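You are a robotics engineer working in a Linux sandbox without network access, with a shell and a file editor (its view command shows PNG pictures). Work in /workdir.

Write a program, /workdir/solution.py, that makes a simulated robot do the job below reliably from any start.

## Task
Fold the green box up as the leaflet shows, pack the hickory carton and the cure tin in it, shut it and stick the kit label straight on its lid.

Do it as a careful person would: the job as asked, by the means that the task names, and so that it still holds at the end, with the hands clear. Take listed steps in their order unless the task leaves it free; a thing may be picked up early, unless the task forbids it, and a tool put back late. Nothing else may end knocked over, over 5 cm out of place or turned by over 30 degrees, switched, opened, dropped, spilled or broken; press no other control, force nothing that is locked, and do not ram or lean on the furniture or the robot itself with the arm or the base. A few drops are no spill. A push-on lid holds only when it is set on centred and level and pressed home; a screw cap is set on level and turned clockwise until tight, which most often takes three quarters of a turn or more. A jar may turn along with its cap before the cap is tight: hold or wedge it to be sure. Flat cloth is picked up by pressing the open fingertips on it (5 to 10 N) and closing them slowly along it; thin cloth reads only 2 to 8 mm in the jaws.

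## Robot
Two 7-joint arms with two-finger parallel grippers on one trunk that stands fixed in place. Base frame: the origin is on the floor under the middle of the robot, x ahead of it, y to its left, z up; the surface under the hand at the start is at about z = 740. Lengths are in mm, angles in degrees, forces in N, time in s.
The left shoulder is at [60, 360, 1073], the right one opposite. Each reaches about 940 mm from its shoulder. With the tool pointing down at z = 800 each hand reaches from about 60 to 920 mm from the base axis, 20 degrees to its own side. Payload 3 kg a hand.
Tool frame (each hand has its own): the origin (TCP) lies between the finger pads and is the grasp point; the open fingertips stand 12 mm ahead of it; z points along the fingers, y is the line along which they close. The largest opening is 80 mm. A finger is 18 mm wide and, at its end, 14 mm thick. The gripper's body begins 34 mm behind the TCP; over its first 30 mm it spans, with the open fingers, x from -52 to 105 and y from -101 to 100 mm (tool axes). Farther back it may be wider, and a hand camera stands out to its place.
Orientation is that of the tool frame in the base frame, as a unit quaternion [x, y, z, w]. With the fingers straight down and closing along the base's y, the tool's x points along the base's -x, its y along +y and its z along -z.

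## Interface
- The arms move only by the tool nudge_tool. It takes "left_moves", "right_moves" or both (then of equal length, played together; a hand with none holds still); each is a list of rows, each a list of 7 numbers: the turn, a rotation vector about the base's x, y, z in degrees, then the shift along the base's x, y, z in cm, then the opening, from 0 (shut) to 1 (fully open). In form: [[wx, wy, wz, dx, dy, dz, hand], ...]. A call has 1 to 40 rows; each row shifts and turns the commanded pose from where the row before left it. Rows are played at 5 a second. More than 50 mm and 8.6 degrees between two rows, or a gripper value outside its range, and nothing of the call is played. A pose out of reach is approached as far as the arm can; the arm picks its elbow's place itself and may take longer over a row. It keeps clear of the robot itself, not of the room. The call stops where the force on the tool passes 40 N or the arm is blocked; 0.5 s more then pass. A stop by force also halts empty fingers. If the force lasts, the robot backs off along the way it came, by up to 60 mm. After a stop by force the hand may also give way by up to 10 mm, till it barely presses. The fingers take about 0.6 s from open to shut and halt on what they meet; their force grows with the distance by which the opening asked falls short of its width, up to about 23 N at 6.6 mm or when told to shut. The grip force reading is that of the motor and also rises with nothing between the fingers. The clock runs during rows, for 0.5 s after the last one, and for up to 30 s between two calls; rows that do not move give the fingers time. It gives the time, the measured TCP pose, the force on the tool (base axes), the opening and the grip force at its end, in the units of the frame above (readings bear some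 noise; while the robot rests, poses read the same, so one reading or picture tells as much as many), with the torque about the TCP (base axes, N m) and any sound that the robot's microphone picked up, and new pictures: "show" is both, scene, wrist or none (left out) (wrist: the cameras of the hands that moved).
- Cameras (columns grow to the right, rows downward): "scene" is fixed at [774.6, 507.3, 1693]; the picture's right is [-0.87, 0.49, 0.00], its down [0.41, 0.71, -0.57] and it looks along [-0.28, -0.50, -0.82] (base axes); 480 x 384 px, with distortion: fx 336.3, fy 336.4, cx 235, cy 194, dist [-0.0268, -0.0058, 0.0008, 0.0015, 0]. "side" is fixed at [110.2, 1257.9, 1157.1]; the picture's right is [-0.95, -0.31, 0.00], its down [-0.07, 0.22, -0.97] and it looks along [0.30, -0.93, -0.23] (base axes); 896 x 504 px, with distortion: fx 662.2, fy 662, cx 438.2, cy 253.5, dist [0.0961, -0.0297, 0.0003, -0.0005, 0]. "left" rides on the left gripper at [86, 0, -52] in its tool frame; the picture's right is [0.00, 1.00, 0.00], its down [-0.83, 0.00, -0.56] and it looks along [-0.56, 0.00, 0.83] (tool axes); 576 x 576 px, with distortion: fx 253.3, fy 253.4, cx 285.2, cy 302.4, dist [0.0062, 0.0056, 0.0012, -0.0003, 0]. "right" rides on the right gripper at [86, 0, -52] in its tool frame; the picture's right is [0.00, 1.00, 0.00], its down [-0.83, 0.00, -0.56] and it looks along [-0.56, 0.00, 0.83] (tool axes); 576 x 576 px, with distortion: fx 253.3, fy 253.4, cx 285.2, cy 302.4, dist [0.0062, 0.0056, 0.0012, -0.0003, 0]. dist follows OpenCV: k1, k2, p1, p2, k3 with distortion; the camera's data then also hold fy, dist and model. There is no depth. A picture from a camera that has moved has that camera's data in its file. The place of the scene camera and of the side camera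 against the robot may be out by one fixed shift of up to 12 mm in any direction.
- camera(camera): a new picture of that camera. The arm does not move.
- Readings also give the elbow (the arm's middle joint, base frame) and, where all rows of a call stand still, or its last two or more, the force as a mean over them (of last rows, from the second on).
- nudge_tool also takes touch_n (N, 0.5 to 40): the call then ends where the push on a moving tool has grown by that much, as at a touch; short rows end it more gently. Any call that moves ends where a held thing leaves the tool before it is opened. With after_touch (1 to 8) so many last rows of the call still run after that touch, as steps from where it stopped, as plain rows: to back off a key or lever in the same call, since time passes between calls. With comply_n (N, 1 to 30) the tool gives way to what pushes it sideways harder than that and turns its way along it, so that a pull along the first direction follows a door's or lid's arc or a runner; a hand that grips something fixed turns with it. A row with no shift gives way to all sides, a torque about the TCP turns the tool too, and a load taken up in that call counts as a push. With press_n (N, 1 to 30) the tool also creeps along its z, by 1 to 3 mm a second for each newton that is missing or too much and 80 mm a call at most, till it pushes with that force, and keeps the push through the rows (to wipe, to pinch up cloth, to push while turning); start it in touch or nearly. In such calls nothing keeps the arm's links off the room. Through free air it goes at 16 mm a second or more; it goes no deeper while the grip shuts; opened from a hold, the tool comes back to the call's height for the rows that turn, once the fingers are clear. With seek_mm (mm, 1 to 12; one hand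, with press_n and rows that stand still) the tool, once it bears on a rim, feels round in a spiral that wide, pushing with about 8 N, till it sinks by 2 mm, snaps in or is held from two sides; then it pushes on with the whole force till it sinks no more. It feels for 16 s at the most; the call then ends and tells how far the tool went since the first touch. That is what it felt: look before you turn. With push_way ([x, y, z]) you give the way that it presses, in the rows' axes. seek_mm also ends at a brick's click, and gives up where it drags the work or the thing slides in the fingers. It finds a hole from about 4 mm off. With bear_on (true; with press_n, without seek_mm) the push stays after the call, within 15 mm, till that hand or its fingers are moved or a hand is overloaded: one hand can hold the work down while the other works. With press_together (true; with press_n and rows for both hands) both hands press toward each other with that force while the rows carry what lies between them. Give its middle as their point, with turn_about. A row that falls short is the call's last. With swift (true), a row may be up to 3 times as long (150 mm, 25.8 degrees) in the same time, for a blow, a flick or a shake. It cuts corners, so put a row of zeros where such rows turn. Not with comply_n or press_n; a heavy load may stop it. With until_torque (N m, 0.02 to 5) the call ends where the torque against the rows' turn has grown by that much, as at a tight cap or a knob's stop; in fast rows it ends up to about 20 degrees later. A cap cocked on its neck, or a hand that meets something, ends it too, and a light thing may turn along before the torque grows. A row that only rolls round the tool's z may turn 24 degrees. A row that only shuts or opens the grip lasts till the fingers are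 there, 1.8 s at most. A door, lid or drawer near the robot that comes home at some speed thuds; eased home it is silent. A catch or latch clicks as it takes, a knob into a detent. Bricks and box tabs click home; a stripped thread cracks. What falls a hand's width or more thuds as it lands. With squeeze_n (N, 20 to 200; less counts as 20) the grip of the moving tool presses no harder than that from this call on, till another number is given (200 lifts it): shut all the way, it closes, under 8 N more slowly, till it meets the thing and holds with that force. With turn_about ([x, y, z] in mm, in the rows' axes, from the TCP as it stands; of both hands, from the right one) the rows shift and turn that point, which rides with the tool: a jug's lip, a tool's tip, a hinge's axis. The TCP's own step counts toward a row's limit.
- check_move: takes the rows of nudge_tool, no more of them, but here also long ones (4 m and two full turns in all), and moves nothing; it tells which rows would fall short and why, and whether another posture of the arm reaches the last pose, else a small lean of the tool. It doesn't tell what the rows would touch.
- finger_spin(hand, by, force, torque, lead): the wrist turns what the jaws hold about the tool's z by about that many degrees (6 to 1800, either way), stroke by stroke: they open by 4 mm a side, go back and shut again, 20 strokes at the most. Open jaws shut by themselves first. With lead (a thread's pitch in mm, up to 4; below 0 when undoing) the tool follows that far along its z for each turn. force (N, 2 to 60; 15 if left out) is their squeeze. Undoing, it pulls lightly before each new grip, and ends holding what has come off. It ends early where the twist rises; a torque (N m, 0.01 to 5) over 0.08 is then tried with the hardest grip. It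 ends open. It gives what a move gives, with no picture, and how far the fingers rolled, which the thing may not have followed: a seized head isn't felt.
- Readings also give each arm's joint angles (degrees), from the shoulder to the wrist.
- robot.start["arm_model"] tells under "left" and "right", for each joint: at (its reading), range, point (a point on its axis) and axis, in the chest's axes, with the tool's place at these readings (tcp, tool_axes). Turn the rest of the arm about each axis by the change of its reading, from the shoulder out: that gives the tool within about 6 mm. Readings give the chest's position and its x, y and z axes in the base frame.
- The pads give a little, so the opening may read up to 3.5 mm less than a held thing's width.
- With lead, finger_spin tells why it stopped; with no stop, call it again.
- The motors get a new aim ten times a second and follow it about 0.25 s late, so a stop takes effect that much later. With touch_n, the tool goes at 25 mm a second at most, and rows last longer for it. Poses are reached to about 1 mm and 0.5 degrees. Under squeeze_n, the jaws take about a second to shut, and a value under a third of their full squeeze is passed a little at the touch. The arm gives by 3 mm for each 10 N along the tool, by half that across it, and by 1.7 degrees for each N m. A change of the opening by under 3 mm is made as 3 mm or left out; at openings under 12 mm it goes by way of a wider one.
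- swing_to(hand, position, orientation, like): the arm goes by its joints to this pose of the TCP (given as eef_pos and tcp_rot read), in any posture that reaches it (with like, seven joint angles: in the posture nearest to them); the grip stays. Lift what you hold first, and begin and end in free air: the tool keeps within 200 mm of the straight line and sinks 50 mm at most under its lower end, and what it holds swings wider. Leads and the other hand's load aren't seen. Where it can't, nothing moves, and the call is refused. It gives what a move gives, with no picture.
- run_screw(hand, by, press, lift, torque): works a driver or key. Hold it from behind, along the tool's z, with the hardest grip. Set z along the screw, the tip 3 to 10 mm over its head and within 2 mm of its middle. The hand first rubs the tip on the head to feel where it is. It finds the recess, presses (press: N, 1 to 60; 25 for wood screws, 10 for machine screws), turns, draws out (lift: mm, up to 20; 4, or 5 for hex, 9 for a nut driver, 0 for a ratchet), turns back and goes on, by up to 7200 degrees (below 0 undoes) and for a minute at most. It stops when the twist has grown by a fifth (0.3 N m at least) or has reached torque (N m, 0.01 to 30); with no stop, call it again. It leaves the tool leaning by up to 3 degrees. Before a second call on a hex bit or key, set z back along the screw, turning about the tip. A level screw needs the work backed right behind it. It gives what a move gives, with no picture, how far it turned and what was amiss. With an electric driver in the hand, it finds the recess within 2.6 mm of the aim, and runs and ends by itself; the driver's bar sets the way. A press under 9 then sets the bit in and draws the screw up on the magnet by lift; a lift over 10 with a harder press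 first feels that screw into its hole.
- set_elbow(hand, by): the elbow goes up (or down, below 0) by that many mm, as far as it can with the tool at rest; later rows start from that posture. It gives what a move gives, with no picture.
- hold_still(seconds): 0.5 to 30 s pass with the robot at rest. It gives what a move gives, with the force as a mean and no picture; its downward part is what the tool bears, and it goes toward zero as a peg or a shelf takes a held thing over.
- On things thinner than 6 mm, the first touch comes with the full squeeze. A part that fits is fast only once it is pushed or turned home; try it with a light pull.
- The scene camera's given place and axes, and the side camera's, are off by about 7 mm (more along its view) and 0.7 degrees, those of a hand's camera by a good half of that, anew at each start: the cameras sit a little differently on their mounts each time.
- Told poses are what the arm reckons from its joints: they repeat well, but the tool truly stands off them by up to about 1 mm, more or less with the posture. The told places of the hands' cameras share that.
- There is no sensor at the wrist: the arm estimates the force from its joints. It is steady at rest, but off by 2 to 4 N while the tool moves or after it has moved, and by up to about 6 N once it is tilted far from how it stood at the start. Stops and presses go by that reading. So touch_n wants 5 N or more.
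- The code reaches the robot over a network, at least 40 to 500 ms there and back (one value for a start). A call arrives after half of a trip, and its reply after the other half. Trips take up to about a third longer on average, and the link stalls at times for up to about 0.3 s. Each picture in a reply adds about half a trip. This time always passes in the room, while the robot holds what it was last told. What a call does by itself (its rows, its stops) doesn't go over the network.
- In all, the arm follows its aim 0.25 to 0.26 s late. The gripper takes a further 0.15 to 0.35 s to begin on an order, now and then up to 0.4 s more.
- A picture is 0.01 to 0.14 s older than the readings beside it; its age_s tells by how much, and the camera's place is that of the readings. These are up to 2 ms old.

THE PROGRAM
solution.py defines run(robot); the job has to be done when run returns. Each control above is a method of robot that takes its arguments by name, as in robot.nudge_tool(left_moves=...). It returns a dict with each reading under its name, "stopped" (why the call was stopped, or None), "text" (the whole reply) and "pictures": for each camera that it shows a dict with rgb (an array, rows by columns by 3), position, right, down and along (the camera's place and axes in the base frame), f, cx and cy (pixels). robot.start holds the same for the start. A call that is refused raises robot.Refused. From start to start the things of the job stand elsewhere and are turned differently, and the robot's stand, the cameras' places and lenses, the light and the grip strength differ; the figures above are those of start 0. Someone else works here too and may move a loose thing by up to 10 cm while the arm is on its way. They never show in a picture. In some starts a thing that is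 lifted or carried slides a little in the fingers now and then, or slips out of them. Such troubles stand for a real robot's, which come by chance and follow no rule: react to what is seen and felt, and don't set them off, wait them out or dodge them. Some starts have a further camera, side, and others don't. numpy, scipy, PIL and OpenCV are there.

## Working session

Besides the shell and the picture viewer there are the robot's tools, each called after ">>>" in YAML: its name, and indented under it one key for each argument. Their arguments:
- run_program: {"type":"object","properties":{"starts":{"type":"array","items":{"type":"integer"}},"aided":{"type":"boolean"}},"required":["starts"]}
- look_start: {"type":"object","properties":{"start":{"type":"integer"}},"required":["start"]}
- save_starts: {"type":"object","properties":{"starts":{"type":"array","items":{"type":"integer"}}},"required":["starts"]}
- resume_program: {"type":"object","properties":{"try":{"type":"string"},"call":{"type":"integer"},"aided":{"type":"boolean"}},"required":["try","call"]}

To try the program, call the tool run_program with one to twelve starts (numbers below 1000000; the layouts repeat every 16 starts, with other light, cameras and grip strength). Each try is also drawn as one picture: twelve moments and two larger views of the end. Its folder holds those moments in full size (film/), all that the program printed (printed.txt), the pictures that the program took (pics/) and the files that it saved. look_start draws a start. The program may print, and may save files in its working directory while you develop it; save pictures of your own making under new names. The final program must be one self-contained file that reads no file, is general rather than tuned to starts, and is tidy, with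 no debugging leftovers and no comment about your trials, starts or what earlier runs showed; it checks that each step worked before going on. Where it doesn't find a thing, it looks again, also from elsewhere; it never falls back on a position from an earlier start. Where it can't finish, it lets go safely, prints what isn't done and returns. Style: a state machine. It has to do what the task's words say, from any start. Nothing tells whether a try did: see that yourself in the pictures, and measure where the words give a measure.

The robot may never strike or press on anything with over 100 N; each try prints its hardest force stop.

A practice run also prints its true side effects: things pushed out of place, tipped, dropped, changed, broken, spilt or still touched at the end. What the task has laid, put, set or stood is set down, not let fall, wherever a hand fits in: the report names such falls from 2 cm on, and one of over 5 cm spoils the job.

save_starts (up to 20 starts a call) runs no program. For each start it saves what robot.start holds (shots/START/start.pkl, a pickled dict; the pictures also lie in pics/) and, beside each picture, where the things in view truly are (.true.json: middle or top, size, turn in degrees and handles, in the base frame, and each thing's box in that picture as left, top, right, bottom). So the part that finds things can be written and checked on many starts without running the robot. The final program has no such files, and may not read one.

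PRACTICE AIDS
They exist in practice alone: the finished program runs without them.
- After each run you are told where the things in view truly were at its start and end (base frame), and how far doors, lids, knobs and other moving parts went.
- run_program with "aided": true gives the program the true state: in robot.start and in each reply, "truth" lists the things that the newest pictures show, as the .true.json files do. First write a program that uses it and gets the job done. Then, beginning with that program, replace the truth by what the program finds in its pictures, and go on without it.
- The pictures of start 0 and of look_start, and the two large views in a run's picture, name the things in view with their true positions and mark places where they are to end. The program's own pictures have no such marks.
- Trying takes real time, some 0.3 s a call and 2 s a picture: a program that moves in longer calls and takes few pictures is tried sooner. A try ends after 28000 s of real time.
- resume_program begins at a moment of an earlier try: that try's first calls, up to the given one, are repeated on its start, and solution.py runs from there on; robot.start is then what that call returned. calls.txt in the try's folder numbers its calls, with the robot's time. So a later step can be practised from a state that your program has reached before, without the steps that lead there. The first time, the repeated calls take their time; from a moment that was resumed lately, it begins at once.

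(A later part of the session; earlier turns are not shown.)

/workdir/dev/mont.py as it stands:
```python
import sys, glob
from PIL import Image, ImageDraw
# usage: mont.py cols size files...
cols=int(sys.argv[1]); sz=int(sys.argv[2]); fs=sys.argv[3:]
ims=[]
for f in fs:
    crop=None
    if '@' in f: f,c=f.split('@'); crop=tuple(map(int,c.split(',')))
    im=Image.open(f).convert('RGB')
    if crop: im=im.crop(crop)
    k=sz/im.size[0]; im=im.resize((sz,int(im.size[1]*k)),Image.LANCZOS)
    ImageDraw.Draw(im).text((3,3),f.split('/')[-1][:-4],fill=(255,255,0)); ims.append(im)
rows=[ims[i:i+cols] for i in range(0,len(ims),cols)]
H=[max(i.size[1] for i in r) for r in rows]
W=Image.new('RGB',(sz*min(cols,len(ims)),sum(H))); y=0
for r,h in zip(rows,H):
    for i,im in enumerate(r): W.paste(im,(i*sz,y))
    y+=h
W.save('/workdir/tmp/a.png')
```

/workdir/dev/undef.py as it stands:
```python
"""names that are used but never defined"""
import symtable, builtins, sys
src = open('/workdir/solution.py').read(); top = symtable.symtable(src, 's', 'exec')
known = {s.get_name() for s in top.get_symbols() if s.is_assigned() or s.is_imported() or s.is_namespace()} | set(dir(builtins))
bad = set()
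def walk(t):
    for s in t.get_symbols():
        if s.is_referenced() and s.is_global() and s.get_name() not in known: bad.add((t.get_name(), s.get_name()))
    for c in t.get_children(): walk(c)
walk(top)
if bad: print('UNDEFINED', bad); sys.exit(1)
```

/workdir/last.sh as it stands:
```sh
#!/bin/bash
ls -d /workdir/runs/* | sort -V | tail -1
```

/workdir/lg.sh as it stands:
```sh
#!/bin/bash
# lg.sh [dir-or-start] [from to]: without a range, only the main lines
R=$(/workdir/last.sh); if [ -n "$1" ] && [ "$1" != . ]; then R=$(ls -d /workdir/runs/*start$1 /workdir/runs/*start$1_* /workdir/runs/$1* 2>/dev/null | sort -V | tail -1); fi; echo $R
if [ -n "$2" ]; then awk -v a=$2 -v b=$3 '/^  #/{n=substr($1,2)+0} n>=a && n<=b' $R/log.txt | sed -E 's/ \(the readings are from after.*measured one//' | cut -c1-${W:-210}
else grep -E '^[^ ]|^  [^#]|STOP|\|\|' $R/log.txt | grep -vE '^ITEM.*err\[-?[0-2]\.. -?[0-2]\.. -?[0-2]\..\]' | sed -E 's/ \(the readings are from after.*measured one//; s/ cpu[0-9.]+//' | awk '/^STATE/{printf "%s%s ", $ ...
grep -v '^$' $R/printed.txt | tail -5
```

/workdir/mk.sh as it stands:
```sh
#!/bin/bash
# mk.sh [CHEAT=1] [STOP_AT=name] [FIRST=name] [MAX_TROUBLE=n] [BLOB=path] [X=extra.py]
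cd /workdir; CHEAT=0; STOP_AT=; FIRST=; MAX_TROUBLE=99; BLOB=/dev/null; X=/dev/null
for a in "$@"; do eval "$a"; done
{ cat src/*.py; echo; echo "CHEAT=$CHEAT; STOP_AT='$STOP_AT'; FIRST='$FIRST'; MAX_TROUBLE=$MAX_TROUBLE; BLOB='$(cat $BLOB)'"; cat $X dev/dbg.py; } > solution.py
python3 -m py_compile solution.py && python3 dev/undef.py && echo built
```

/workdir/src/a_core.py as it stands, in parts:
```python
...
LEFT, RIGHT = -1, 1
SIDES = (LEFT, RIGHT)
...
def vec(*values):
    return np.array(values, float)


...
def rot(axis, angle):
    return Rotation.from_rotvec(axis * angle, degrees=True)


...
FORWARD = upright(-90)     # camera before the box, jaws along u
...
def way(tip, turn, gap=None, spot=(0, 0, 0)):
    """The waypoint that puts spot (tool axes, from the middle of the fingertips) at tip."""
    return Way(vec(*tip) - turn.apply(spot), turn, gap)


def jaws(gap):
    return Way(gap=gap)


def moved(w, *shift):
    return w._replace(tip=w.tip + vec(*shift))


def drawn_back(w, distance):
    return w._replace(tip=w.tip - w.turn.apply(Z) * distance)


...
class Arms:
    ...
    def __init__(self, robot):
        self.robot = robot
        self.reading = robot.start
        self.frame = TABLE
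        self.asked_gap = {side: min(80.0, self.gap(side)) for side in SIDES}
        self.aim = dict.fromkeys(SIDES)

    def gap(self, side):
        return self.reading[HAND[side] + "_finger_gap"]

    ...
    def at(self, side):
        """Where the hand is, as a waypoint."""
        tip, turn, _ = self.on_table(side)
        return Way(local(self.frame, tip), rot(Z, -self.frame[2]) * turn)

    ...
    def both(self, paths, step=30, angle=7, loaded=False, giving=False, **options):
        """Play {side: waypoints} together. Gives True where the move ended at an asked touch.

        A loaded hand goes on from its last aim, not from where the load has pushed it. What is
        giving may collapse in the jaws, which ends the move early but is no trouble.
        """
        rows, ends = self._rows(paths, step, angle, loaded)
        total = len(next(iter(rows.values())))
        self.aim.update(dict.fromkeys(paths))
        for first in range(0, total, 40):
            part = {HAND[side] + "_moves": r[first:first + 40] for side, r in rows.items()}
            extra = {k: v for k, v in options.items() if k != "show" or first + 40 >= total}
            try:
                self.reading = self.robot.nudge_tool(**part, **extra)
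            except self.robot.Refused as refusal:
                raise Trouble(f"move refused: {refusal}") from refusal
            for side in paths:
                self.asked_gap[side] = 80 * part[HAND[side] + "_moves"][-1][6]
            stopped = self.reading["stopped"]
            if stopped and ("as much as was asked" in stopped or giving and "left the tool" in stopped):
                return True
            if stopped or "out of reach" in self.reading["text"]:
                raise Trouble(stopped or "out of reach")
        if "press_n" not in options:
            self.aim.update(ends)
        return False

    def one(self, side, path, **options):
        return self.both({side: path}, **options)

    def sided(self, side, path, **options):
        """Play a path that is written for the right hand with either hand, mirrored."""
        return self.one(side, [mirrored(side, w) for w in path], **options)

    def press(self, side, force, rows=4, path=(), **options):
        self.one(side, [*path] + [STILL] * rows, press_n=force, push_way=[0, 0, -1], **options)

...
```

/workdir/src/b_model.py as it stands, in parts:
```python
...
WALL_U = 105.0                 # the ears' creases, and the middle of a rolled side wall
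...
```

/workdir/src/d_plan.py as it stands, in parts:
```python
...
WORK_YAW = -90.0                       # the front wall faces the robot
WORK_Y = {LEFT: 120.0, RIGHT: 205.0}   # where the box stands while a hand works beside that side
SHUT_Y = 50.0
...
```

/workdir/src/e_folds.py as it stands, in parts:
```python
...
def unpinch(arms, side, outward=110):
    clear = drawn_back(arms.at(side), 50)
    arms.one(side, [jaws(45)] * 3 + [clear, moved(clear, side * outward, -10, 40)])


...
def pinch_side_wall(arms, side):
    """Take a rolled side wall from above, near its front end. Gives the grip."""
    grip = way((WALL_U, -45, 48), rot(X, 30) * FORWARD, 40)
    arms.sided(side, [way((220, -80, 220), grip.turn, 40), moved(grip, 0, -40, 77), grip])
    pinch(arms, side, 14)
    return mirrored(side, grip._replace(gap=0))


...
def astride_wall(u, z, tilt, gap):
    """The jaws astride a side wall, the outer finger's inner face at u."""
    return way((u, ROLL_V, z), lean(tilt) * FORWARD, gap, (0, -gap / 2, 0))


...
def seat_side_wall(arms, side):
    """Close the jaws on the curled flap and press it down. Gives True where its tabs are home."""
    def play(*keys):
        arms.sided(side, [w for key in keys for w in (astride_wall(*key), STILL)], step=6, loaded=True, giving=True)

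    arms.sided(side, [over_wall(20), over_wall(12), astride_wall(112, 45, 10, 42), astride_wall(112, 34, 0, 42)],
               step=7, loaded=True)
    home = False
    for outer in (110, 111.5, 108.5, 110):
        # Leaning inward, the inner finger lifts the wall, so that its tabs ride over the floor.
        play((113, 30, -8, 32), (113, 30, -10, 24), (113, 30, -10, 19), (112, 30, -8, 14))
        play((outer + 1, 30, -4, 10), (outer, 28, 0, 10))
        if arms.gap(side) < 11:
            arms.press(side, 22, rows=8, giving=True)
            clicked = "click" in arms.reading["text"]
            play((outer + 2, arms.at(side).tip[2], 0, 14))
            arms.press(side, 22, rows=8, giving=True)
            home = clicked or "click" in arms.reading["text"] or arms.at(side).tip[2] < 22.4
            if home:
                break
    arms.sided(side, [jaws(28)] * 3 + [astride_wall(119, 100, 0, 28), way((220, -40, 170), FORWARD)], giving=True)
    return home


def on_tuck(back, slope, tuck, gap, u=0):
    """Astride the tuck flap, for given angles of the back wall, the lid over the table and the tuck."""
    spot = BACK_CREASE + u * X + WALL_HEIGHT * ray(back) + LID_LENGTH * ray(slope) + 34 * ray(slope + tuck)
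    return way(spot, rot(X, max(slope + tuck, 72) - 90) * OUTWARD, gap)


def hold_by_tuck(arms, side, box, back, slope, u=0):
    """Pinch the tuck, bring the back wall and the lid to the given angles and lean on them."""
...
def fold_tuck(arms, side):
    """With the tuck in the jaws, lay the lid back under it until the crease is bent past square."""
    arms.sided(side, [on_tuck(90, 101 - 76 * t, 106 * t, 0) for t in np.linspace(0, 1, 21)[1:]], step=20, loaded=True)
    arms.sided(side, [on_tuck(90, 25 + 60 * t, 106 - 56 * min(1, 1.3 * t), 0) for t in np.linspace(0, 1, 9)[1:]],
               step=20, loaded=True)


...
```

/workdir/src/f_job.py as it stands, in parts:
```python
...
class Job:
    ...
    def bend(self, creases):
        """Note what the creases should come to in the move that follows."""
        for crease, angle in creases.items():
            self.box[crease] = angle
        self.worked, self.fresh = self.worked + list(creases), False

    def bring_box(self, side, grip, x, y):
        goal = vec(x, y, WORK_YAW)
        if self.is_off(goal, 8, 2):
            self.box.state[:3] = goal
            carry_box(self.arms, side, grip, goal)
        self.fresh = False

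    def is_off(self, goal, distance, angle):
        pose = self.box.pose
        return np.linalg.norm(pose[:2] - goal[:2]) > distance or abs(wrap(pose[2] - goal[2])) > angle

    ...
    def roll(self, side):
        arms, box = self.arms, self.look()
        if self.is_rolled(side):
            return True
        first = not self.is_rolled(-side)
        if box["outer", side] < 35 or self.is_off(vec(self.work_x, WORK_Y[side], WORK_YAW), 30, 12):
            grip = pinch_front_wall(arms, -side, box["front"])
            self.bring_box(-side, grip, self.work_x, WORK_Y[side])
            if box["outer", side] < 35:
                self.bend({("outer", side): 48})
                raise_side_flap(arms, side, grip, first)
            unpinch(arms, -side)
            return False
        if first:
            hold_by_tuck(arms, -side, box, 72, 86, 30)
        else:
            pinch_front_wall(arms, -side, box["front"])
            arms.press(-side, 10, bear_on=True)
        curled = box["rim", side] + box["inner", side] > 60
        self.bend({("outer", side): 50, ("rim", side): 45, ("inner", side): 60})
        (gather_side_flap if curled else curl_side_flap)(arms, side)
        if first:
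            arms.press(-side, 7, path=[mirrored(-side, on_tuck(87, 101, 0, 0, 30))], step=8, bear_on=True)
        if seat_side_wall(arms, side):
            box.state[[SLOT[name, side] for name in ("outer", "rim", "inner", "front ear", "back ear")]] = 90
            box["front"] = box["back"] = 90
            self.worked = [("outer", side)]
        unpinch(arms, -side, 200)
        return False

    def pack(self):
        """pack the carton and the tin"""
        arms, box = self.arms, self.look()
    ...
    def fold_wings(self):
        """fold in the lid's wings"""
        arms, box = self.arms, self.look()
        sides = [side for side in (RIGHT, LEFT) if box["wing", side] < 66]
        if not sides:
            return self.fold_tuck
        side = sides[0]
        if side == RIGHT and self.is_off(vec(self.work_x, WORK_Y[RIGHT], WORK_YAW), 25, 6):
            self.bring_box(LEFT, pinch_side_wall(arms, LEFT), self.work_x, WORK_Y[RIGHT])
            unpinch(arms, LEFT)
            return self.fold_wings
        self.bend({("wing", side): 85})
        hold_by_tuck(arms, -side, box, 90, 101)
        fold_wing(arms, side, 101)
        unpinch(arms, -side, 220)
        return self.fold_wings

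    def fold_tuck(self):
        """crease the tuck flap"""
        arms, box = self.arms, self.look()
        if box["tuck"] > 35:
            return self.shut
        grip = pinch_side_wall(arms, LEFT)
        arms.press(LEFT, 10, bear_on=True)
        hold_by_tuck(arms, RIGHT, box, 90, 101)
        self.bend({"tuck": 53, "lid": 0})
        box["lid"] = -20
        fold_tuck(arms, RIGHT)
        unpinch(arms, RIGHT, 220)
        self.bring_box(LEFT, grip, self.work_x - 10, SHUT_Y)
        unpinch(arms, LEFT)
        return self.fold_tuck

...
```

View /workdir/runs/098_start13/film.png

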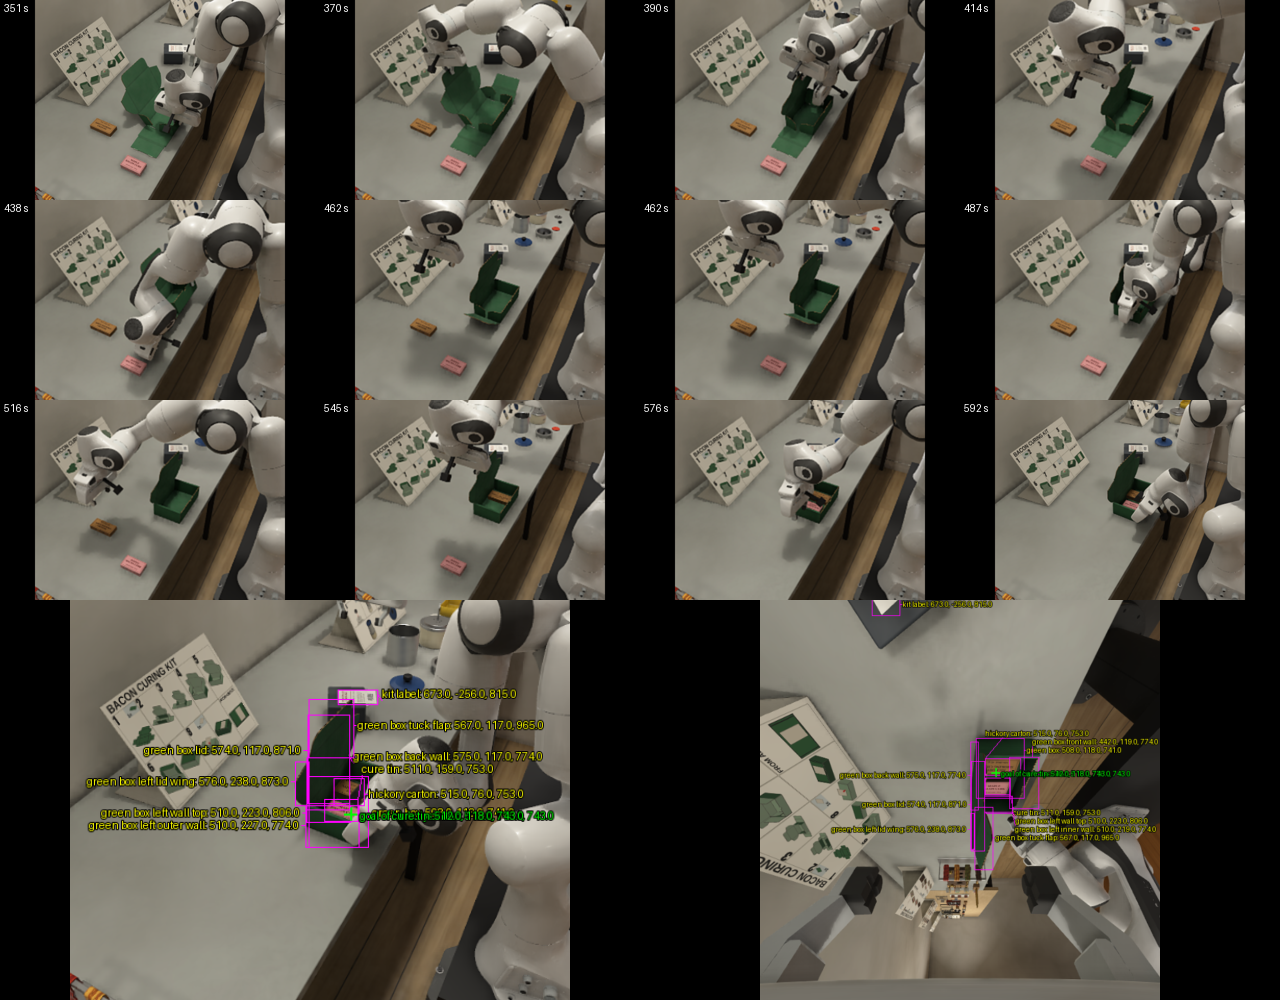

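```bash
cd /workdir; python3 - <<'E'
p='src/e_folds.py'; s=open(p).read()
s=s.replace("grip = way((WALL_U, -45, 48), rot(X, 30) * FORWARD, 40)","grip = way((WALL_U, -36, 48), rot(X, 30) * FORWARD, 40)")
old=s[s.index("    home = False\n    for outer in"):s.index("def on_tuck")]
new='''    for outer in (110, 111.5, 108.5, 110):
        # Leaning inward, the inner finger lifts the wall, so that its tabs ride over the floor.
        play((113, 30, -8, 32), (113, 30, -10, 24), (113, 30, -10, 19), (112, 30, -8, 14))
        play((outer + 1, 30, -4, 10), (outer, 28, 0, 10))
        if arms.gap(side) < 11:
            arms.press(side, 22, rows=8, giving=True)
            play((outer + 2, arms.at(side).tip[2], 0, 14))
            arms.press(side, 22, rows=6, giving=True)
            if arms.clicks > clicks or arms.at(side).tip[2] < 22.4:
                return True
    return False


def leave_side_wall(arms, side):
    arms.sided(side, [jaws(28)] * 3 + [astride_wall(119, 100, 0, 28), way((220, -40, 170), FORWARD)], giving=True)


'''
s=s.replace(old,new)
s=s.replace('''               step=7, loaded=True)
    for outer''','''               step=7, loaded=True)
    clicks = arms.clicks
    for outer''')
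open(p,'w').write(s)
p='src/a_core.py'; s=open(p).read()
s=s.replace('''        self.aim = dict.fromkeys(SIDES)
''','''        self.aim = dict.fromkeys(SIDES)
        self.clicks = 0
''')
s=s.replace('''            stopped = self.reading["stopped"]
''','''            self.clicks += self.reading["text"].count("click")
            stopped = self.reading["stopped"]
''')
open(p,'w').write(s)
p='src/f_job.py'; s=open(p).read()
s=s.replace('''            self.worked = [("outer", side)]
''','''            self.worked = [("outer", side)]
            if first:
                self.bend({"lid": -8})
                arms.sided(-side, [on_tuck(87, slope, 0, 0, 30) for slope in (95, 88, 81, 74, 67, 74, 80)], step=20)
        leave_side_wall(arms, side)
''')
open(p,'w').write(s)
E
./mk.sh CHEAT=1 MAX_TROUBLE=0 BLOB=runs/090_start13/state131.bin
```

```text
built
```

>>> resume_program:
  try: "090_start13"
  call: 131
  aided: true

```text
start 13: the program ran to its end; ended at 497 s after 52 calls; force stops 1, the hardest at 40 N; side effects: ck box front is still touched; picture: runs/099_start13/film.png
truly, at the start (base frame, mm): green box middle [557.0, 101.0, 741.0], turned -84.0 degrees; hickory carton middle [721.0, 413.0, 750.0], turned -80.0 degrees; green box inside top [561.0, 101.0, 743.0], turned -84.0 degrees; cure tin middle [501.0, 439.0, 750.0], turned 119.0 degrees; kit label middle [673.0, -256.0, 815.0], turned -63.0 degrees; green box right wall top middle [577.0, -75.0, 741.0], turned to 0.0 degrees (shut 90.0, open 0.0); green box right inner wall middle [581.0, -110.0, 741.0], turned to 0.0 degrees (shut 90.0, open 0.0); green box right outer wall middle [573.0, -40.0, 741.0], turned to 0.0 degrees (shut 90.0, open 0.0); green box right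 front ear middle [475.0, -44.0, 741.0], turned to -0.0 degrees (shut 90.0, open 0.0); green box right back ear middle [669.0, -23.0, 741.0], turned to 0.0 degrees (shut 90.0, open 0.0); label feeder middle [697.0, -245.0, 777.0], turned -63.0 degrees; green box front wall middle [459.0, 90.0, 741.0], turned to 0.0 degrees (shut 90.0, open 0.0); green box back wall middle [656.0, 111.0, 741.0], turned to -0.0 degrees (shut 90.0, open 0.0); green box left inner wall middle [534.0, 311.0, 741.0], turned to 0.0 degrees (shut 90.0, open 0.0); green box right lid wing middle [767.0, 2.0, 741.0], turned to 0.0 degrees (shut 90.0, open 0.0); green box left wall top middle [538.0, 276.0, 741.0], turned to 0.0 degrees (shut 90.0, open 0.0)
truly, at the end (base frame, mm): green box middle [501.0, 122.0, 742.0], turned -90.0 degrees; hickory carton middle [725.0, 417.0, 750.0], turned 0.0 degrees; green box inside top [505.0, 122.0, 743.0], turned -90.0 degrees; cure tin middle [499.0, 523.0, 750.0], turned 180.0 degrees; kit label middle [673.0, -256.0, 815.0], turned -63.0 degrees; green box left front ear middle [466.0, 227.0, 773.0], turned to 89.6 degrees (shut 90.0, open 0.0); green box left inner wall middle [502.0, 223.0, 774.0], turned to 87.3 degrees (shut 90.0, open 0.0); green box left outer wall middle [502.0, 230.0, 774.0], turned to 89.6 degrees (shut 90.0, open 0.0); green box left wall top middle [502.0, 227.0, 806.0], turned to 92.1 degrees (shut 90.0, open 0.0); green box right front ear middle [464.0, 17.0, 773.0], turned to 89.6 degrees (shut 90.0, open 0.0); green box left back ear middle [539.0, 226.0, 773.0], turned to 89.6 degrees (shut 90.0, open 0.0); green box front wall middle [435.0, 122.0, 774.0], turned to 90.0 degrees (shut 90.0, open 0.0); green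 box right inner wall middle [500.0, 20.0, 775.0], turned to 89.8 degrees (shut 90.0, open 0.0); green box right wall top middle [500.0, 16.0, 807.0], turned to 89.6 degrees (shut 90.0, open 0.0); green box right outer wall middle [500.0, 13.0, 774.0], turned to 89.6 degrees (shut 90.0, open 0.0); green box right back ear middle [537.0, 16.0, 773.0], turned to 89.6 degrees (shut 90.0, open 0.0)
truly, parts that move: green box right wall top turns from 90 (shut) to 0 (open) degrees: 0 at the start, 0 to 98.9 on the way, 89.6 at the end; green box right inner wall turns from 90 (shut) to 0 (open) degrees: 0 at the start, 0 to 111.5 on the way, 89.8 at the end; green box right outer wall turns from 90 (shut) to 0 (open) degrees: 0 at the start, 0 to 90.4 on the way, 89.6 at the end; green box right front ear turns from 90 (shut) to 0 (open) degrees: -0 at the start, -0 to 90 on the way, 89.6 at the end; green box right back ear turns from 90 (shut) to 0 (open) degrees: 0 at the start, 0 to 95.8 on the way, 89.6 at the end; green box front wall turns from 90 (shut) to 0 (open) degrees: 0 at the start, 0 to 90.6 on the way, 90 at the end; green box back wall turns from 90 (shut) to 0 (open) degrees: -0 at the start, -0 to 87.5 on the way, 87.3 at the end; green box left inner wall turns from 90 (shut) to 0 (open) degrees: 0 at the start, 0 to 109.1 on the way, 87.3 at the end
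```

```bash
cd /workdir; W=170 ./lg.sh 13 144 152;  W=170 ./lg.sh 13 | tail -22; W=200 ./lg.sh 13 215 400 | grep -v swing_to
```

```text
/workdir/runs/099_start13
  #144 play:1202 t=393 | r[105.4 -27.1 30.0] F[-2 2 2] g15.4 ## F=88 B=86 lid=16 RT=71 RI=104 box[1 1] y0
  #145 play:1202 t=395 | r[105.5 -27.6 29.7] F[-4 1 1] g9.2 STOP: stopped in row 4 (right hand): the held thing left the tool; the commanded pose is now the measured one 
  #146 seat_side_wall:1212 t=398 | r[105.1 -26.8 25.7] F[4 -5 20] g9.6 || heard: click, click ## F=88 B=87 lid=16 RT=81 RI=99 box[0 2] y-1
  #147 play:1202 t=400 | r[104.3 -27.5 21.8] F[-2 -0 12] g14.4 ## F=88 B=87 lid=16 box[0 2] y-1
  #148 seat_side_wall:1214 t=402 | r[103.7 -27.4 21.7] F[1 -3 23] g14.4 ## F=88 B=87 lid=15 box[0 2] y-1
  #149 roll:1624 t=406 | l[-28.7 99.1 226.8] F[5 3 6] g2.8 ## F=88 B=86 lid=-5 box[0 2] y-1
  #150 leave_side_wall:1221 t=409 | r[221.7 -42.1 159.4] F[-1 -0 -0] g28.4 ## B=86 lid=-5 Lbe=74 box[0 3] y0
  #151 unpinch:1002 t=414 | l[-230.4 98.6 313.9] F[2 1 1] g44.8 ## F=88 B=87 lid=-2 box[0 3] y0
STATE roll_right #151 t=414
  #152 snap:1413 t=418 | l[-250.2 19.7 359.9] F[1 0 0] g79.6 | r[250.3 21.2 359.8] F[-1 -1 -0] g79.8 ## lid=-2 Lfe=83 Lbe=74 box[0 3] y0
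LOOK #152 q=0.68 [501 204 -90] cpu0.9 err[-0.8 -0.2 0.2] F=88 B=86 Lfe=84 Lbe=80(74)
/workdir/runs/099_start13
roll_right#131 LOOK #132 q=0.80 [499 204 -90] err[-0.4 0.1 -0.4] F=90 B=53 lid=8 Lfe=84 Lbe=79(74) RO=42 Rfe=89 Rbe=85(81)
  #145 play:1202 t=395 | r[105.5 -27.6 29.7] F[-4 1 1] g9.2 STOP: stopped in row 4 (right hand): the held thing left the tool; the commanded pose is now the measured one 
  #146 seat_side_wall:1212 t=398 | r[105.1 -26.8 25.7] F[4 -5 20] g9.6 || heard: click, click ## F=88 B=87 lid=16 RT=81 RI=99 box[0 2] y-1
roll_right#151 LOOK #152 q=0.68 [501 204 -90] err[-0.8 -0.2 0.2] F=88 B=86 Lfe=84 Lbe=80(74)
roll_left#154 roll_left#167 LOOK #168 q=0.65 [501 121 -90] err[-0.1 1.4 -0.4] F=89 B=86 LO=44 Lfe=84 Lbe=79(83) RO=86(90)
  #179 play:1202 t=489 | l[-106.0 -26.7 27.7] F[4 -1 1] g10.4 STOP: stopped in row 2 (left hand): the held thing left the tool; the commanded pose is now the measured one
  #180 seat_side_wall:1212 t=492 | l[-106.0 -25.9 21.4] F[-2 -5 22] g11.0 || heard: click, click ## F=90 LT=92 LI=88 box[-1 1] y-1
  #183 leave_side_wall:1221 t=497 | l[-103.9 -26.1 21.7] F[3 -1 1] g28.0 STOP: stopped in row 1 (left hand): the force on the tool passed its limit at 40 N ## F=90 LT=92 
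TROUBLE roll_left stopped in row 1 (left hand): the force on the tool passed its limit at 40 N
END
FINISHED #183 t=497
/workdir/runs/099_start13
```

```bash
cd /workdir; W=250 ./lg.sh 13 176 184
```

```text
/workdir/runs/099_start13
  #176 curl_side_flap:1190 t=482 | l[-104.4 -26.3 87.4] F[2 -2 4] g41.8 ## F=90 LT=41 LI=13 box[1 0] y-1
  #177 seat_side_wall:1204 t=485 | l[-91.6 -26.5 33.1] F[4 -1 4] g42.2 ## F=90 LT=99 LI=40 box[1 0] y-1
  #178 play:1202 t=488 | l[-106.1 -26.7 28.3] F[4 -1 4] g14.4 ## F=90 LT=70 LI=106 box[-1 0] y0
  #179 play:1202 t=489 | l[-106.0 -26.7 27.7] F[4 -1 1] g10.4 STOP: stopped in row 2 (left hand): the held thing left the tool; the commanded pose is now the measured one ## F=90 LT=71 LI=109 box[-1 1] y-1
  #180 seat_side_wall:1212 t=492 | l[-106.0 -25.9 21.4] F[-2 -5 22] g11.0 || heard: click, click ## F=90 LT=92 LI=88 box[-1 1] y-1
  #181 play:1202 t=494 | l[-104.2 -25.8 21.5] F[2 1 19] g14.0 ## F=90 LT=92 LI=87 box[-1 1] y-1
  #182 seat_side_wall:1214 t=496 | l[-104.0 -25.8 21.5] F[1 0 21] g14.0 ## F=90 LT=92 LI=87 box[-1 1] y-1
  #183 leave_side_wall:1221 t=497 | l[-103.9 -26.1 21.7] F[3 -1 1] g28.0 STOP: stopped in row 1 (left hand): the force on the tool passed its limit at 40 N ## F=90 LT=92 LI=87 box[-1 0] y-1
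TROUBLE roll_left stopped in row 1 (left hand): the force on the tool passed its limit at 40 N
END
FINISHED #183 t=497
```

```bash
cd /workdir; python3 - <<'E'
p='src/e_folds.py'; s=open(p).read()
s=s.replace('''            play((outer + 2, arms.at(side).tip[2], 0, 14))
            arms.press(side, 22, rows=6, giving=True)
''','''            play((outer + 2, arms.at(side).tip[2] + 5, 0, 14))
            arms.press(side, 16, rows=6, giving=True)
''')
s=s.replace('''    arms.sided(side, [jaws(28)] * 3 + [astride_wall(119, 100, 0, 28), way((220, -40, 170), FORWARD)], giving=True)
''','''    arms.one(side, [moved(arms.at(side), 0, 0, 10)] + [jaws(28)] * 2, giving=True)
    arms.sided(side, [astride_wall(119, 100, 0, 28), way((220, -40, 170), FORWARD)])
''')
open(p,'w').write(s)
p='src/f_job.py'; s=open(p).read()
s=s.replace("for slope in (95, 88, 81, 74, 67, 74, 80)]","for slope in (95, 88, 81, 74, 67, 60, 67, 74)]")
open(p,'w').write(s)
E
./mk.sh CHEAT=1 MAX_TROUBLE=0 BLOB=runs/090_start13/state131.bin
```

```text
built
```

>>> resume_program:
  try: "090_start13"
  call: 131
  aided: true

```text
start 13: the program ran to its end; ended at 703 s after 131 calls; force stops 0; side effects: ck box left side is still touched; ck box left inner is still touched; picture: runs/100_start13/film.png
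truly, at the start (base frame, mm): green box middle [557.0, 101.0, 741.0], turned -84.0 degrees; hickory carton middle [721.0, 413.0, 750.0], turned -80.0 degrees; green box inside top [561.0, 101.0, 743.0], turned -84.0 degrees; cure tin middle [501.0, 439.0, 750.0], turned 119.0 degrees; kit label middle [673.0, -256.0, 815.0], turned -63.0 degrees; green box right wall top middle [577.0, -75.0, 741.0], turned to 0.0 degrees (shut 90.0, open 0.0); green box right inner wall middle [581.0, -110.0, 741.0], turned to 0.0 degrees (shut 90.0, open 0.0); green box right outer wall middle [573.0, -40.0, 741.0], turned to 0.0 degrees (shut 90.0, open 0.0); green box right front ear middle [475.0, -44.0, 741.0], turned to -0.0 degrees (shut 90.0, open 0.0); green box right back ear middle [669.0, -23.0, 741.0], turned to 0.0 degrees (shut 90.0, open 0.0); label feeder middle [697.0, -245.0, 777.0], turned -63.0 degrees; green box front wall middle [459.0, 90.0, 741.0], turned to 0.0 degrees (shut 90.0, open 0.0); green box back wall middle [656.0, 111.0, 741.0], turned to -0.0 degrees (shut 90.0, open 0.0); green box left inner wall middle [534.0, 311.0, 741.0], turned to 0.0 degrees (shut 90.0, open 0.0); green box right lid wing middle [767.0, 2.0, 741.0], turned to 0.0 degrees (shut 90.0, open 0.0); green box left wall top middle [538.0, 276.0, 741.0], turned to 0.0 degrees (shut 90.0, open 0.0)
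truly, at the end (base frame, mm): green box middle [502.0, 205.0, 741.0], turned -89.0 degrees; hickory carton middle [504.0, 164.0, 753.0], turned 1.0 degrees; green box inside top [506.0, 205.0, 743.0], turned -89.0 degrees; cure tin middle [503.0, 246.0, 753.0], turned -180.0 degrees; kit label middle [673.0, -256.0, 815.0], turned -63.0 degrees; green box left front ear middle [464.0, 310.0, 773.0], turned to 89.6 degrees (shut 90.0, open 0.0); green box left wall top middle [500.0, 310.0, 807.0], turned to 86.5 degrees (shut 90.0, open 0.0); green box left inner wall middle [500.0, 307.0, 775.0], turned to 93.8 degrees (shut 90.0, open 0.0); green box left outer wall middle [500.0, 314.0, 774.0], turned to 89.6 degrees (shut 90.0, open 0.0); green box left back ear middle [536.0, 311.0, 772.0], turned to 89.6 degrees (shut 90.0, open 0.0); green box tuck flap middle [559.0, 206.0, 965.0], turned to 0.9 degrees (shut 90.0, open 0.0); green box left lid wing middle [539.0, 302.0, 872.0], turned to 91.2 degrees (shut 90.0, open 0.0); green box front wall middle [435.0, 204.0, 774.0], turned to 90.2 degrees (shut 90.0, open 0.0); green box back wall middle [568.0, 206.0, 774.0], turned to 90.9 degrees (shut 90.0, open 0.0); green box lid middle [564.0, 206.0, 871.0], turned to 1.9 degrees (shut 90.0, open 0.0); green box right lid wing middle [541.0, 109.0, 872.0], turned to 91.1 degrees (shut 90.0, open 0.0)
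truly, parts that move: green box right wall top turns from 90 (shut) to 0 (open) degrees: 0 at the start, 0 to 99.2 on the way, 89.1 at the end; green box right inner wall turns from 90 (shut) to 0 (open) degrees: 0 at the start, 0 to 104.8 on the way, 90.3 at the end; green box right outer wall turns from 90 (shut) to 0 (open) degrees: 0 at the start, 0 to 90.4 on the way, 89.6 at the end; green box right front ear turns from 90 (shut) to 0 (open) degrees: -0 at the start, -0 to 90 on the way, 89.6 at the end; green box right back ear turns from 90 (shut) to 0 (open) degrees: 0 at the start, 0 to 95.8 on the way, 89.6 at the end; green box front wall turns from 90 (shut) to 0 (open) degrees: 0 at the start, 0 to 90.6 on the way, 90.2 at the end; green box back wall turns from 90 (shut) to 0 (open) degrees: -0 at the start, -0 to 91.2 on the way, 90.9 at the end; green box left inner wall turns from 90 (shut) to 0 (open) degrees: 0 at the start, 0 to 106.7 on the way, 93.8 at the end
```

```bash
cd /workdir; W=150 ./lg.sh 13 | tail -22; W=200 ./lg.sh 13 218 400 | grep -v swing_to
```

```text
/workdir/runs/100_start13
roll_right#131 LOOK #132 q=0.80 [499 204 -90] err[-0.4 0.1 -0.4] F=90 B=53 lid=8 Lfe=84 Lbe=79(74) RO=42 Rfe=89 Rbe=85(81)
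  #145 play:1202 t=393 | r[106.6 -28.1 26.9] F[-1 1 -0] g12.4 STOP: stopped in row 4 (right hand): the held thing left the tool; the commanded pose is
  #146 play:1202 t=396 | r[105.3 -27.6 29.4] F[0 1 0] g14.4 || heard: click, click ## F=89 B=88 lid=14 tk=-2 RT=80 RI=100 box[0 3] y0
roll_right#154 LOOK #155 q=0.69 [501 204 -90] err[-0.9 0.1 -0.3] F=88 B=86 lid=-5 LO=3 LI=-4(-0) Lfe=84 Lbe=80(74)
roll_left#157 roll_left#170 LOOK #171 q=0.65 [501 121 -90] err[-0.1 0.5 -0.4] F=90 B=86 lid=-4 LO=45 Lfe=84 Lbe=75(84)
  #182 play:1202 t=494 | l[-105.2 -26.9 27.4] F[1 2 2] g9.2 STOP: stopped in row 4 (left hand): the held thing left the tool; the commanded pose is no
  #183 seat_side_wall:1212 t=496 | l[-105.2 -26.9 26.5] F[-1 -5 23] g9.4 || heard: click, click ## F=90 LT=80 LI=100 box[-0 0] y-1
roll_left#188 LOOK #189 q=0.65 [501 120 -91] err[-1.0 0.1 0.3] F=90 B=88 lid=-3
pack#191 pack#202 LOOK #203 q=0.65 [502 120 -91] err[-0.4 0.4 0.4] F=90 B=88 lid=-3
pack#216 LOOK #217 q=0.71 [502 120 -90] err[-0.3 0.2 0.5] F=90 B=89 lid=-4
fold_wings#219 fold_wings#225 LOOK #226 q=0.66 [501 206 -90] err[-0.6 -0.4 0.4] F=90 B=88 lid=-3
fold_wings#240 LOOK #241 q=0.77 [501 205 -89] err[-0.3 -0.3 -0.1] F=90 B=91 tk=8(1)
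fold_wings#255 LOOK #256 q=0.81 [501 205 -89] err[-0.8 0.2 -0.3] F=90 B=90 lid=3
fold_tuck#258   #262 hold_by_tuck:1236 t=702 | r[40.0 32.8 289.9] F[-1 -0 1] g64.0 J[-95 -37 122 149 143 20 -102][32 30 22 83 -15 67 -34] || right han
TROUBLE fold_tuck out of reach
END
FINISHED #262 t=702
/workdir/runs/100_start13
STATE fold_wings #219 t=589
  #220 pinch_side_wall:1018 t=595 | l[-104.5 -36.5 46.6] F[0 -0 -0] g39.6 ## F=90 B=89 lid=-4 LT=86 LI=93 box[0 0] y-1
  #221 pinch:995 t=596 | l[-104.4 -36.4 47.1] F[0 -0 -0] g9.6 ## F=90 B=89 lid=-4 LT=87 LI=93 box[1 1] y0
  #222 carry_box:1025 t=598 | l[-104.9 -36.4 51.2] F[2 1 -4] g9.6 ## F=90 B=89 lid=-4 LT=86 LI=93 box[-1 1] y0 tilt1
  #223 carry_box:1027 t=600 | l[-104.5 -36.3 53.1] F[4 1 -3] g9.6 ## F=90 B=89 lid=-4 LT=86 LI=93 box[0 1] y0 tilt1
  #224 carry_box:1028 t=602 | l[-105.4 -35.8 47.3] F[2 0 0] g9.6 ## F=90 B=89 lid=-4 LT=87 LI=93 box[-1 2] y0
  #225 unpinch:1002 t=605 | l[-216.0 -71.2 131.0] F[1 -0 1] g44.8 ## F=90 B=89 lid=-4 LT=86 LI=93 box[-1 2] y0
STATE fold_wings #225 t=605
  #226 snap:1414 t=609 | l[-250.7 20.5 359.8] F[1 1 0] g79.6 | r[250.2 19.8 359.5] F[0 -1 1] g79.6 ## lid=-4 LT=86 LI=93 box[-1 2] y0
LOOK #226 q=0.66 [501 206 -90] cpu0.3 err[-0.6 -0.4 0.4] F=90 B=88 lid=-3
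  #229 hold_by_tuck:1236 t=617 | l[1.6 81.8 230.1] F[1 -0 2] g63.6 ## B=89 lid=-4 LT=86 LI=93 box[-0 1] y-0
  #230 pinch:995 t=619 | l[0.6 82.5 229.3] F[2 -0 2] g2.8 ## B=89 lid=-4 LT=86 LI=93 box[-0 1] y-0
  #231 hold_by_tuck:1240 t=620 | l[-0.1 35.5 227.4] F[2 2 2] g2.8 ## F=90 B=91 lid=9 LT=86 LI=93 box[-0 -1] y1
  #232 hold_by_tuck:1241 t=622 | l[-0.2 35.9 227.5] F[-0 1 7] g2.8 ## F=90 B=91 lid=8 LT=86 LI=93 box[-0 -1] y1
  #233 fold_wing:1257 t=626 | r[141.1 112.5 153.0] F[-1 -3 2] g69.6 ## B=91 lid=8 LT=86 box[-0 -0] y-0
  #234 fold_wing:1258 t=630 | r[71.6 51.3 141.4] F[-0 -5 1] g69.8 ## F=90 B=91 lid=8 tk=2 Rw=130 box[-0 -0] y-0
  #235 fold_wing:1260 t=632 | r[69.8 49.5 140.5] F[-2 -5 3] g40.2 ## F=90 B=91 lid=9 tk=2 Rw=144 box[-0 -0] y-0
  #236 fold_wing:1260 t=633 | r[69.6 49.8 140.4] F[-1 -5 2] g22.6 ## F=90 B=91 lid=9 tk=2 Rw=157 box[1 -0] y1
  #237 fold_wing:1260 t=635 | r[69.4 49.3 140.4] F[-1 -6 2] g11.2 ## F=90 B=91 lid=9 tk=2 Rw=165 box[1 1] y1
  #238 fold_wing:1261 t=638 | r[177.2 51.4 141.4] F[-1 -3 2] g59.6 ## B=91 lid=9 LT=86 Rw=91 box[1 1] y1
  #239 fold_wing:1262 t=641 | r[259.7 40.0 280.5] F[-0 -0 0] g59.6 ## F=90 B=91 lid=9 LT=86 LI=93 Rw=91 box[1 1] y1
  #240 unpinch:1002 t=645 | l[-219.8 15.6 313.9] F[3 2 2] g45.2 ## lid=2 LT=86 Rw=91 box[1 -0] y1
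STATE fold_wings #240 t=645
  #241 snap:1414 t=647 | l[-249.9 19.8 359.5] F[2 1 1] g80.0 | r[250.3 20.0 359.8] F[-1 -1 0] g79.6 ## lid=2 LT=86 LI=93 Rw=91 box[1 -0] y1
LOOK #241 q=0.77 [501 205 -89] cpu1.0 err[-0.3 -0.3 -0.1] F=90 B=91 tk=8(1)
  #244 hold_by_tuck:1236 t=656 | r[-0.2 57.2 229.5] F[-0 0 0] g63.6 ## B=91 lid=2 LT=86 LI=93 Rw=91 box[-0 0] y0
  #245 pinch:995 t=658 | r[-0.1 57.2 229.7] F[-0 1 0] g2.8 ## B=91 lid=2 LT=86 LI=93 Rw=91 box[-0 0] y0
  #246 hold_by_tuck:1240 t=659 | r[0.0 36.0 227.4] F[-2 2 3] g2.8 ## F=90 B=91 lid=9 LT=86 LI=93 Rw=91 box[-0 -1] y0
  #247 hold_by_tuck:1241 t=661 | r[0.1 35.9 227.4] F[1 1 8] g2.8 ## F=90 B=91 lid=9 LT=86 LI=93 Rw=91 box[1 -1] y0
  #248 fold_wing:1257 t=665 | l[-141.0 112.2 151.8] F[-1 -1 -1] g70.0 ## B=91 lid=9 LT=86 LI=93 Rw=91 box[1 -1] y0
  #249 fold_wing:1258 t=668 | l[-71.6 50.8 141.3] F[-3 -2 -1] g70.0 ## F=90 B=91 lid=9 LT=86 LI=93 Lw=130 Rw=91 box[1 -1] y0
  #250 fold_wing:1260 t=670 | l[-70.1 49.8 140.3] F[-2 -2 -1] g40.8 ## F=90 B=91 lid=9 tk=2 LT=86 LI=93 Lw=144 Rw=91 box[1 0] y0
  #251 fold_wing:1260 t=672 | l[-70.0 49.4 140.4] F[-1 -3 -1] g22.2 ## F=90 B=91 lid=9 tk=2 LT=86 LI=93 Lw=155 Rw=91 box[-0 1] y0
  #252 fold_wing:1260 t=674 | l[-70.3 49.9 140.4] F[-1 -3 -1] g11.6 ## F=90 B=91 lid=9 tk=2 LT=86 LI=93 Lw=164 Rw=91 box[-0 1] y0
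  #253 fold_wing:1261 t=677 | l[-176.7 49.3 140.7] F[0 -3 0] g60.0 ## B=91 lid=9 LT=86 LI=93 Lw=91 Rw=91 box[-0 1] y0
  #254 fold_wing:1262 t=680 | l[-260.9 40.5 280.7] F[3 1 1] g60.0 ## F=90 B=91 lid=10 LT=86 LI=93 Lw=91 Rw=91 box[-0 1] y0
  #255 unpinch:1002 t=684 | r[220.1 15.3 312.1] F[0 -0 1] g45.6 ## lid=2 LT=86 LI=93 Lw=91 Rw=91 box[-0 1] y0
STATE fold_wings #255 t=684
  #256 snap:1414 t=686 | l[-248.8 19.6 359.9] F[1 -1 -0] g80.0 | r[249.5 20.2 360.7] F[-1 -1 2] g80.0 ## lid=2 LT=86 LI=93 Lw=91 Rw=91 box[-0 1] y1
LOOK #256 q=0.81 [501 205 -89] cpu0.8 err[-0.8 0.2 -0.3] F=90 B=90 lid=3
STATE fold_tuck #258 t=691
  #259 pinch_side_wall:1018 t=696 | l[-104.7 -36.2 47.4] F[1 -1 2] g39.8 ## F=90 B=91 lid=2 LT=86 LI=93 Lw=91 box[0 1] y0
  #260 pinch:995 t=698 | l[-104.9 -36.1 47.4] F[1 -1 2] g9.6 ## F=90 B=91 lid=2 LT=86 LI=94 Lw=91 box[0 1] y0
  #261 fold_tuck:1672 t=700 | l[-105.0 -36.1 47.4] F[1 -0 13] g9.6 ## F=90 B=91 lid=2 LT=86 LI=94 Lw=91 box[0 1] y0
  #262 hold_by_tuck:1236 t=702 | r[40.0 32.8 289.9] F[-1 -0 1] g64.0 J[-95 -37 122 149 143 20 -102][32 30 22 83 -15 67 -34] || right hand out of reach, approached as far as the arm can: row 10 (row 10
TROUBLE fold_tuck out of reach
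END
FINISHED #262 t=702
```

```bash
cd /workdir; W=600 ./lg.sh 13 257 262; ls runs/100_start13/film | tail -3; python3 dev/mont.py 2 480 $(ls runs/100_start13/film/* | tail -2)
```

```text
/workdir/runs/100_start13
  #257 swing_to (array([-48, 10, 28, 125, 21, 74, -117]), array([-26, 5, 10, 107, 19, 75, -112]))
  #258 swing_to (array([1, 10, 28, 122, 23, 56, -73]), array([8, 11, 18, 103, 17, 60, -73]))
STATE fold_tuck #258 t=691
  #259 pinch_side_wall:1018 t=696 | l[-104.7 -36.2 47.4] F[1 -1 2] g39.8 ## F=90 B=91 lid=2 LT=86 LI=93 Lw=91 box[0 1] y0
  #260 pinch:995 t=698 | l[-104.9 -36.1 47.4] F[1 -1 2] g9.6 ## F=90 B=91 lid=2 LT=86 LI=94 Lw=91 box[0 1] y0
  #261 fold_tuck:1672 t=700 | l[-105.0 -36.1 47.4] F[1 -0 13] g9.6 ## F=90 B=91 lid=2 LT=86 LI=94 Lw=91 box[0 1] y0
  #262 hold_by_tuck:1236 t=702 | r[40.0 32.8 289.9] F[-1 -0 1] g64.0 J[-95 -37 122 149 143 20 -102][32 30 22 83 -15 67 -34] || right hand out of reach, approached as far as the arm can: row 10 (row 10: the arm would meet the other arm; short by 23.0 mm and 0.0 degrees) ## F=90 B=91 lid=2 LT=86 LI=94 Lw=91 Rw=91 box[0 1] y0
TROUBLE fold_tuck out of reach
END
FINISHED #262 t=702
09_645s.png
10_680s.png
11_703s.png
```

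View /workdir/tmp/a.png

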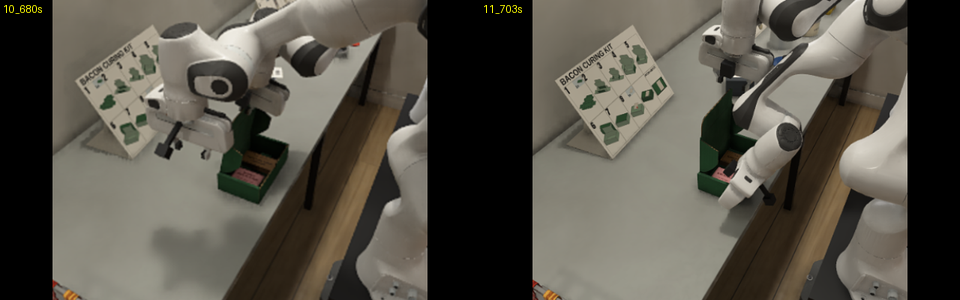

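```bash
cd /workdir; python3 - <<'E'
p='src/e_folds.py'; s=open(p).read()
s=s.replace("grip = way((WALL_U, -36, 48), rot(X, 30) * FORWARD, 40)","grip = way((WALL_U, -38, 48), rot(X, 22) * FORWARD, 40)")
s=s.replace("[way((220, -80, 220), grip.turn, 40), moved(grip, 0, -40, 77), grip]","[way((220, -80, 220), grip.turn, 40), drawn_back(grip, 85), grip]")
open(p,'w').write(s)
p='src/f_job.py'; s=open(p).read()
s=s.replace('''for side in (RIGHT, LEFT) if box["wing", side] < 66]''','''for side in SIDES if box["wing", side] < 66]''')
s=s.replace('''        if side == RIGHT and self.is_off(vec(self.work_x, WORK_Y[RIGHT], WORK_YAW), 25, 6):
            self.bring_box(LEFT, pinch_side_wall(arms, LEFT), self.work_x, WORK_Y[RIGHT])
            unpinch(arms, LEFT)
''','''        if self.is_off(vec(self.work_x, WORK_Y[side], WORK_YAW), 25, 6):
            self.bring_box(RIGHT, pinch_side_wall(arms, RIGHT), self.work_x, WORK_Y[side])
            unpinch(arms, RIGHT)
''')
s=s.replace('''        grip = pinch_side_wall(arms, LEFT)
        arms.press(LEFT, 10, bear_on=True)
        hold_by_tuck(arms, RIGHT, box, 90, 101)
        self.bend({"tuck": 53, "lid": 0})
        box["lid"] = -20
        fold_tuck(arms, RIGHT)
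        unpinch(arms, RIGHT, 220)
        self.bring_box(LEFT, grip, self.work_x - 10, SHUT_Y)
        unpinch(arms, LEFT)
''','''        grip = pinch_side_wall(arms, RIGHT)
        arms.press(RIGHT, 10, bear_on=True)
        hold_by_tuck(arms, LEFT, box, 90, 95)
        self.bend({"tuck": 53, "lid": -20})
        fold_tuck(arms, LEFT)
        unpinch(arms, LEFT, 220)
        self.bring_box(RIGHT, grip, self.work_x - 10, SHUT_Y)
        unpinch(arms, RIGHT)
''')
open(p,'w').write(s)
p='src/e_folds.py'; s=open(p).read()
s=s.replace("on_tuck(90, 101 - 76 * t, 106 * t, 0)","on_tuck(90, 95 - 70 * t, 106 * t, 0)")
open(p,'w').write(s)
E
grep -n "SHUT_Y\|WORK_Y *=" src/d_plan.py; ./mk.sh CHEAT=1 MAX_TROUBLE=0 BLOB=runs/100_start13/state219.bin
```

```text
7:WORK_Y = {LEFT: 120.0, RIGHT: 205.0}   # where the box stands while a hand works beside that side
8:SHUT_Y = 50.0
built
```

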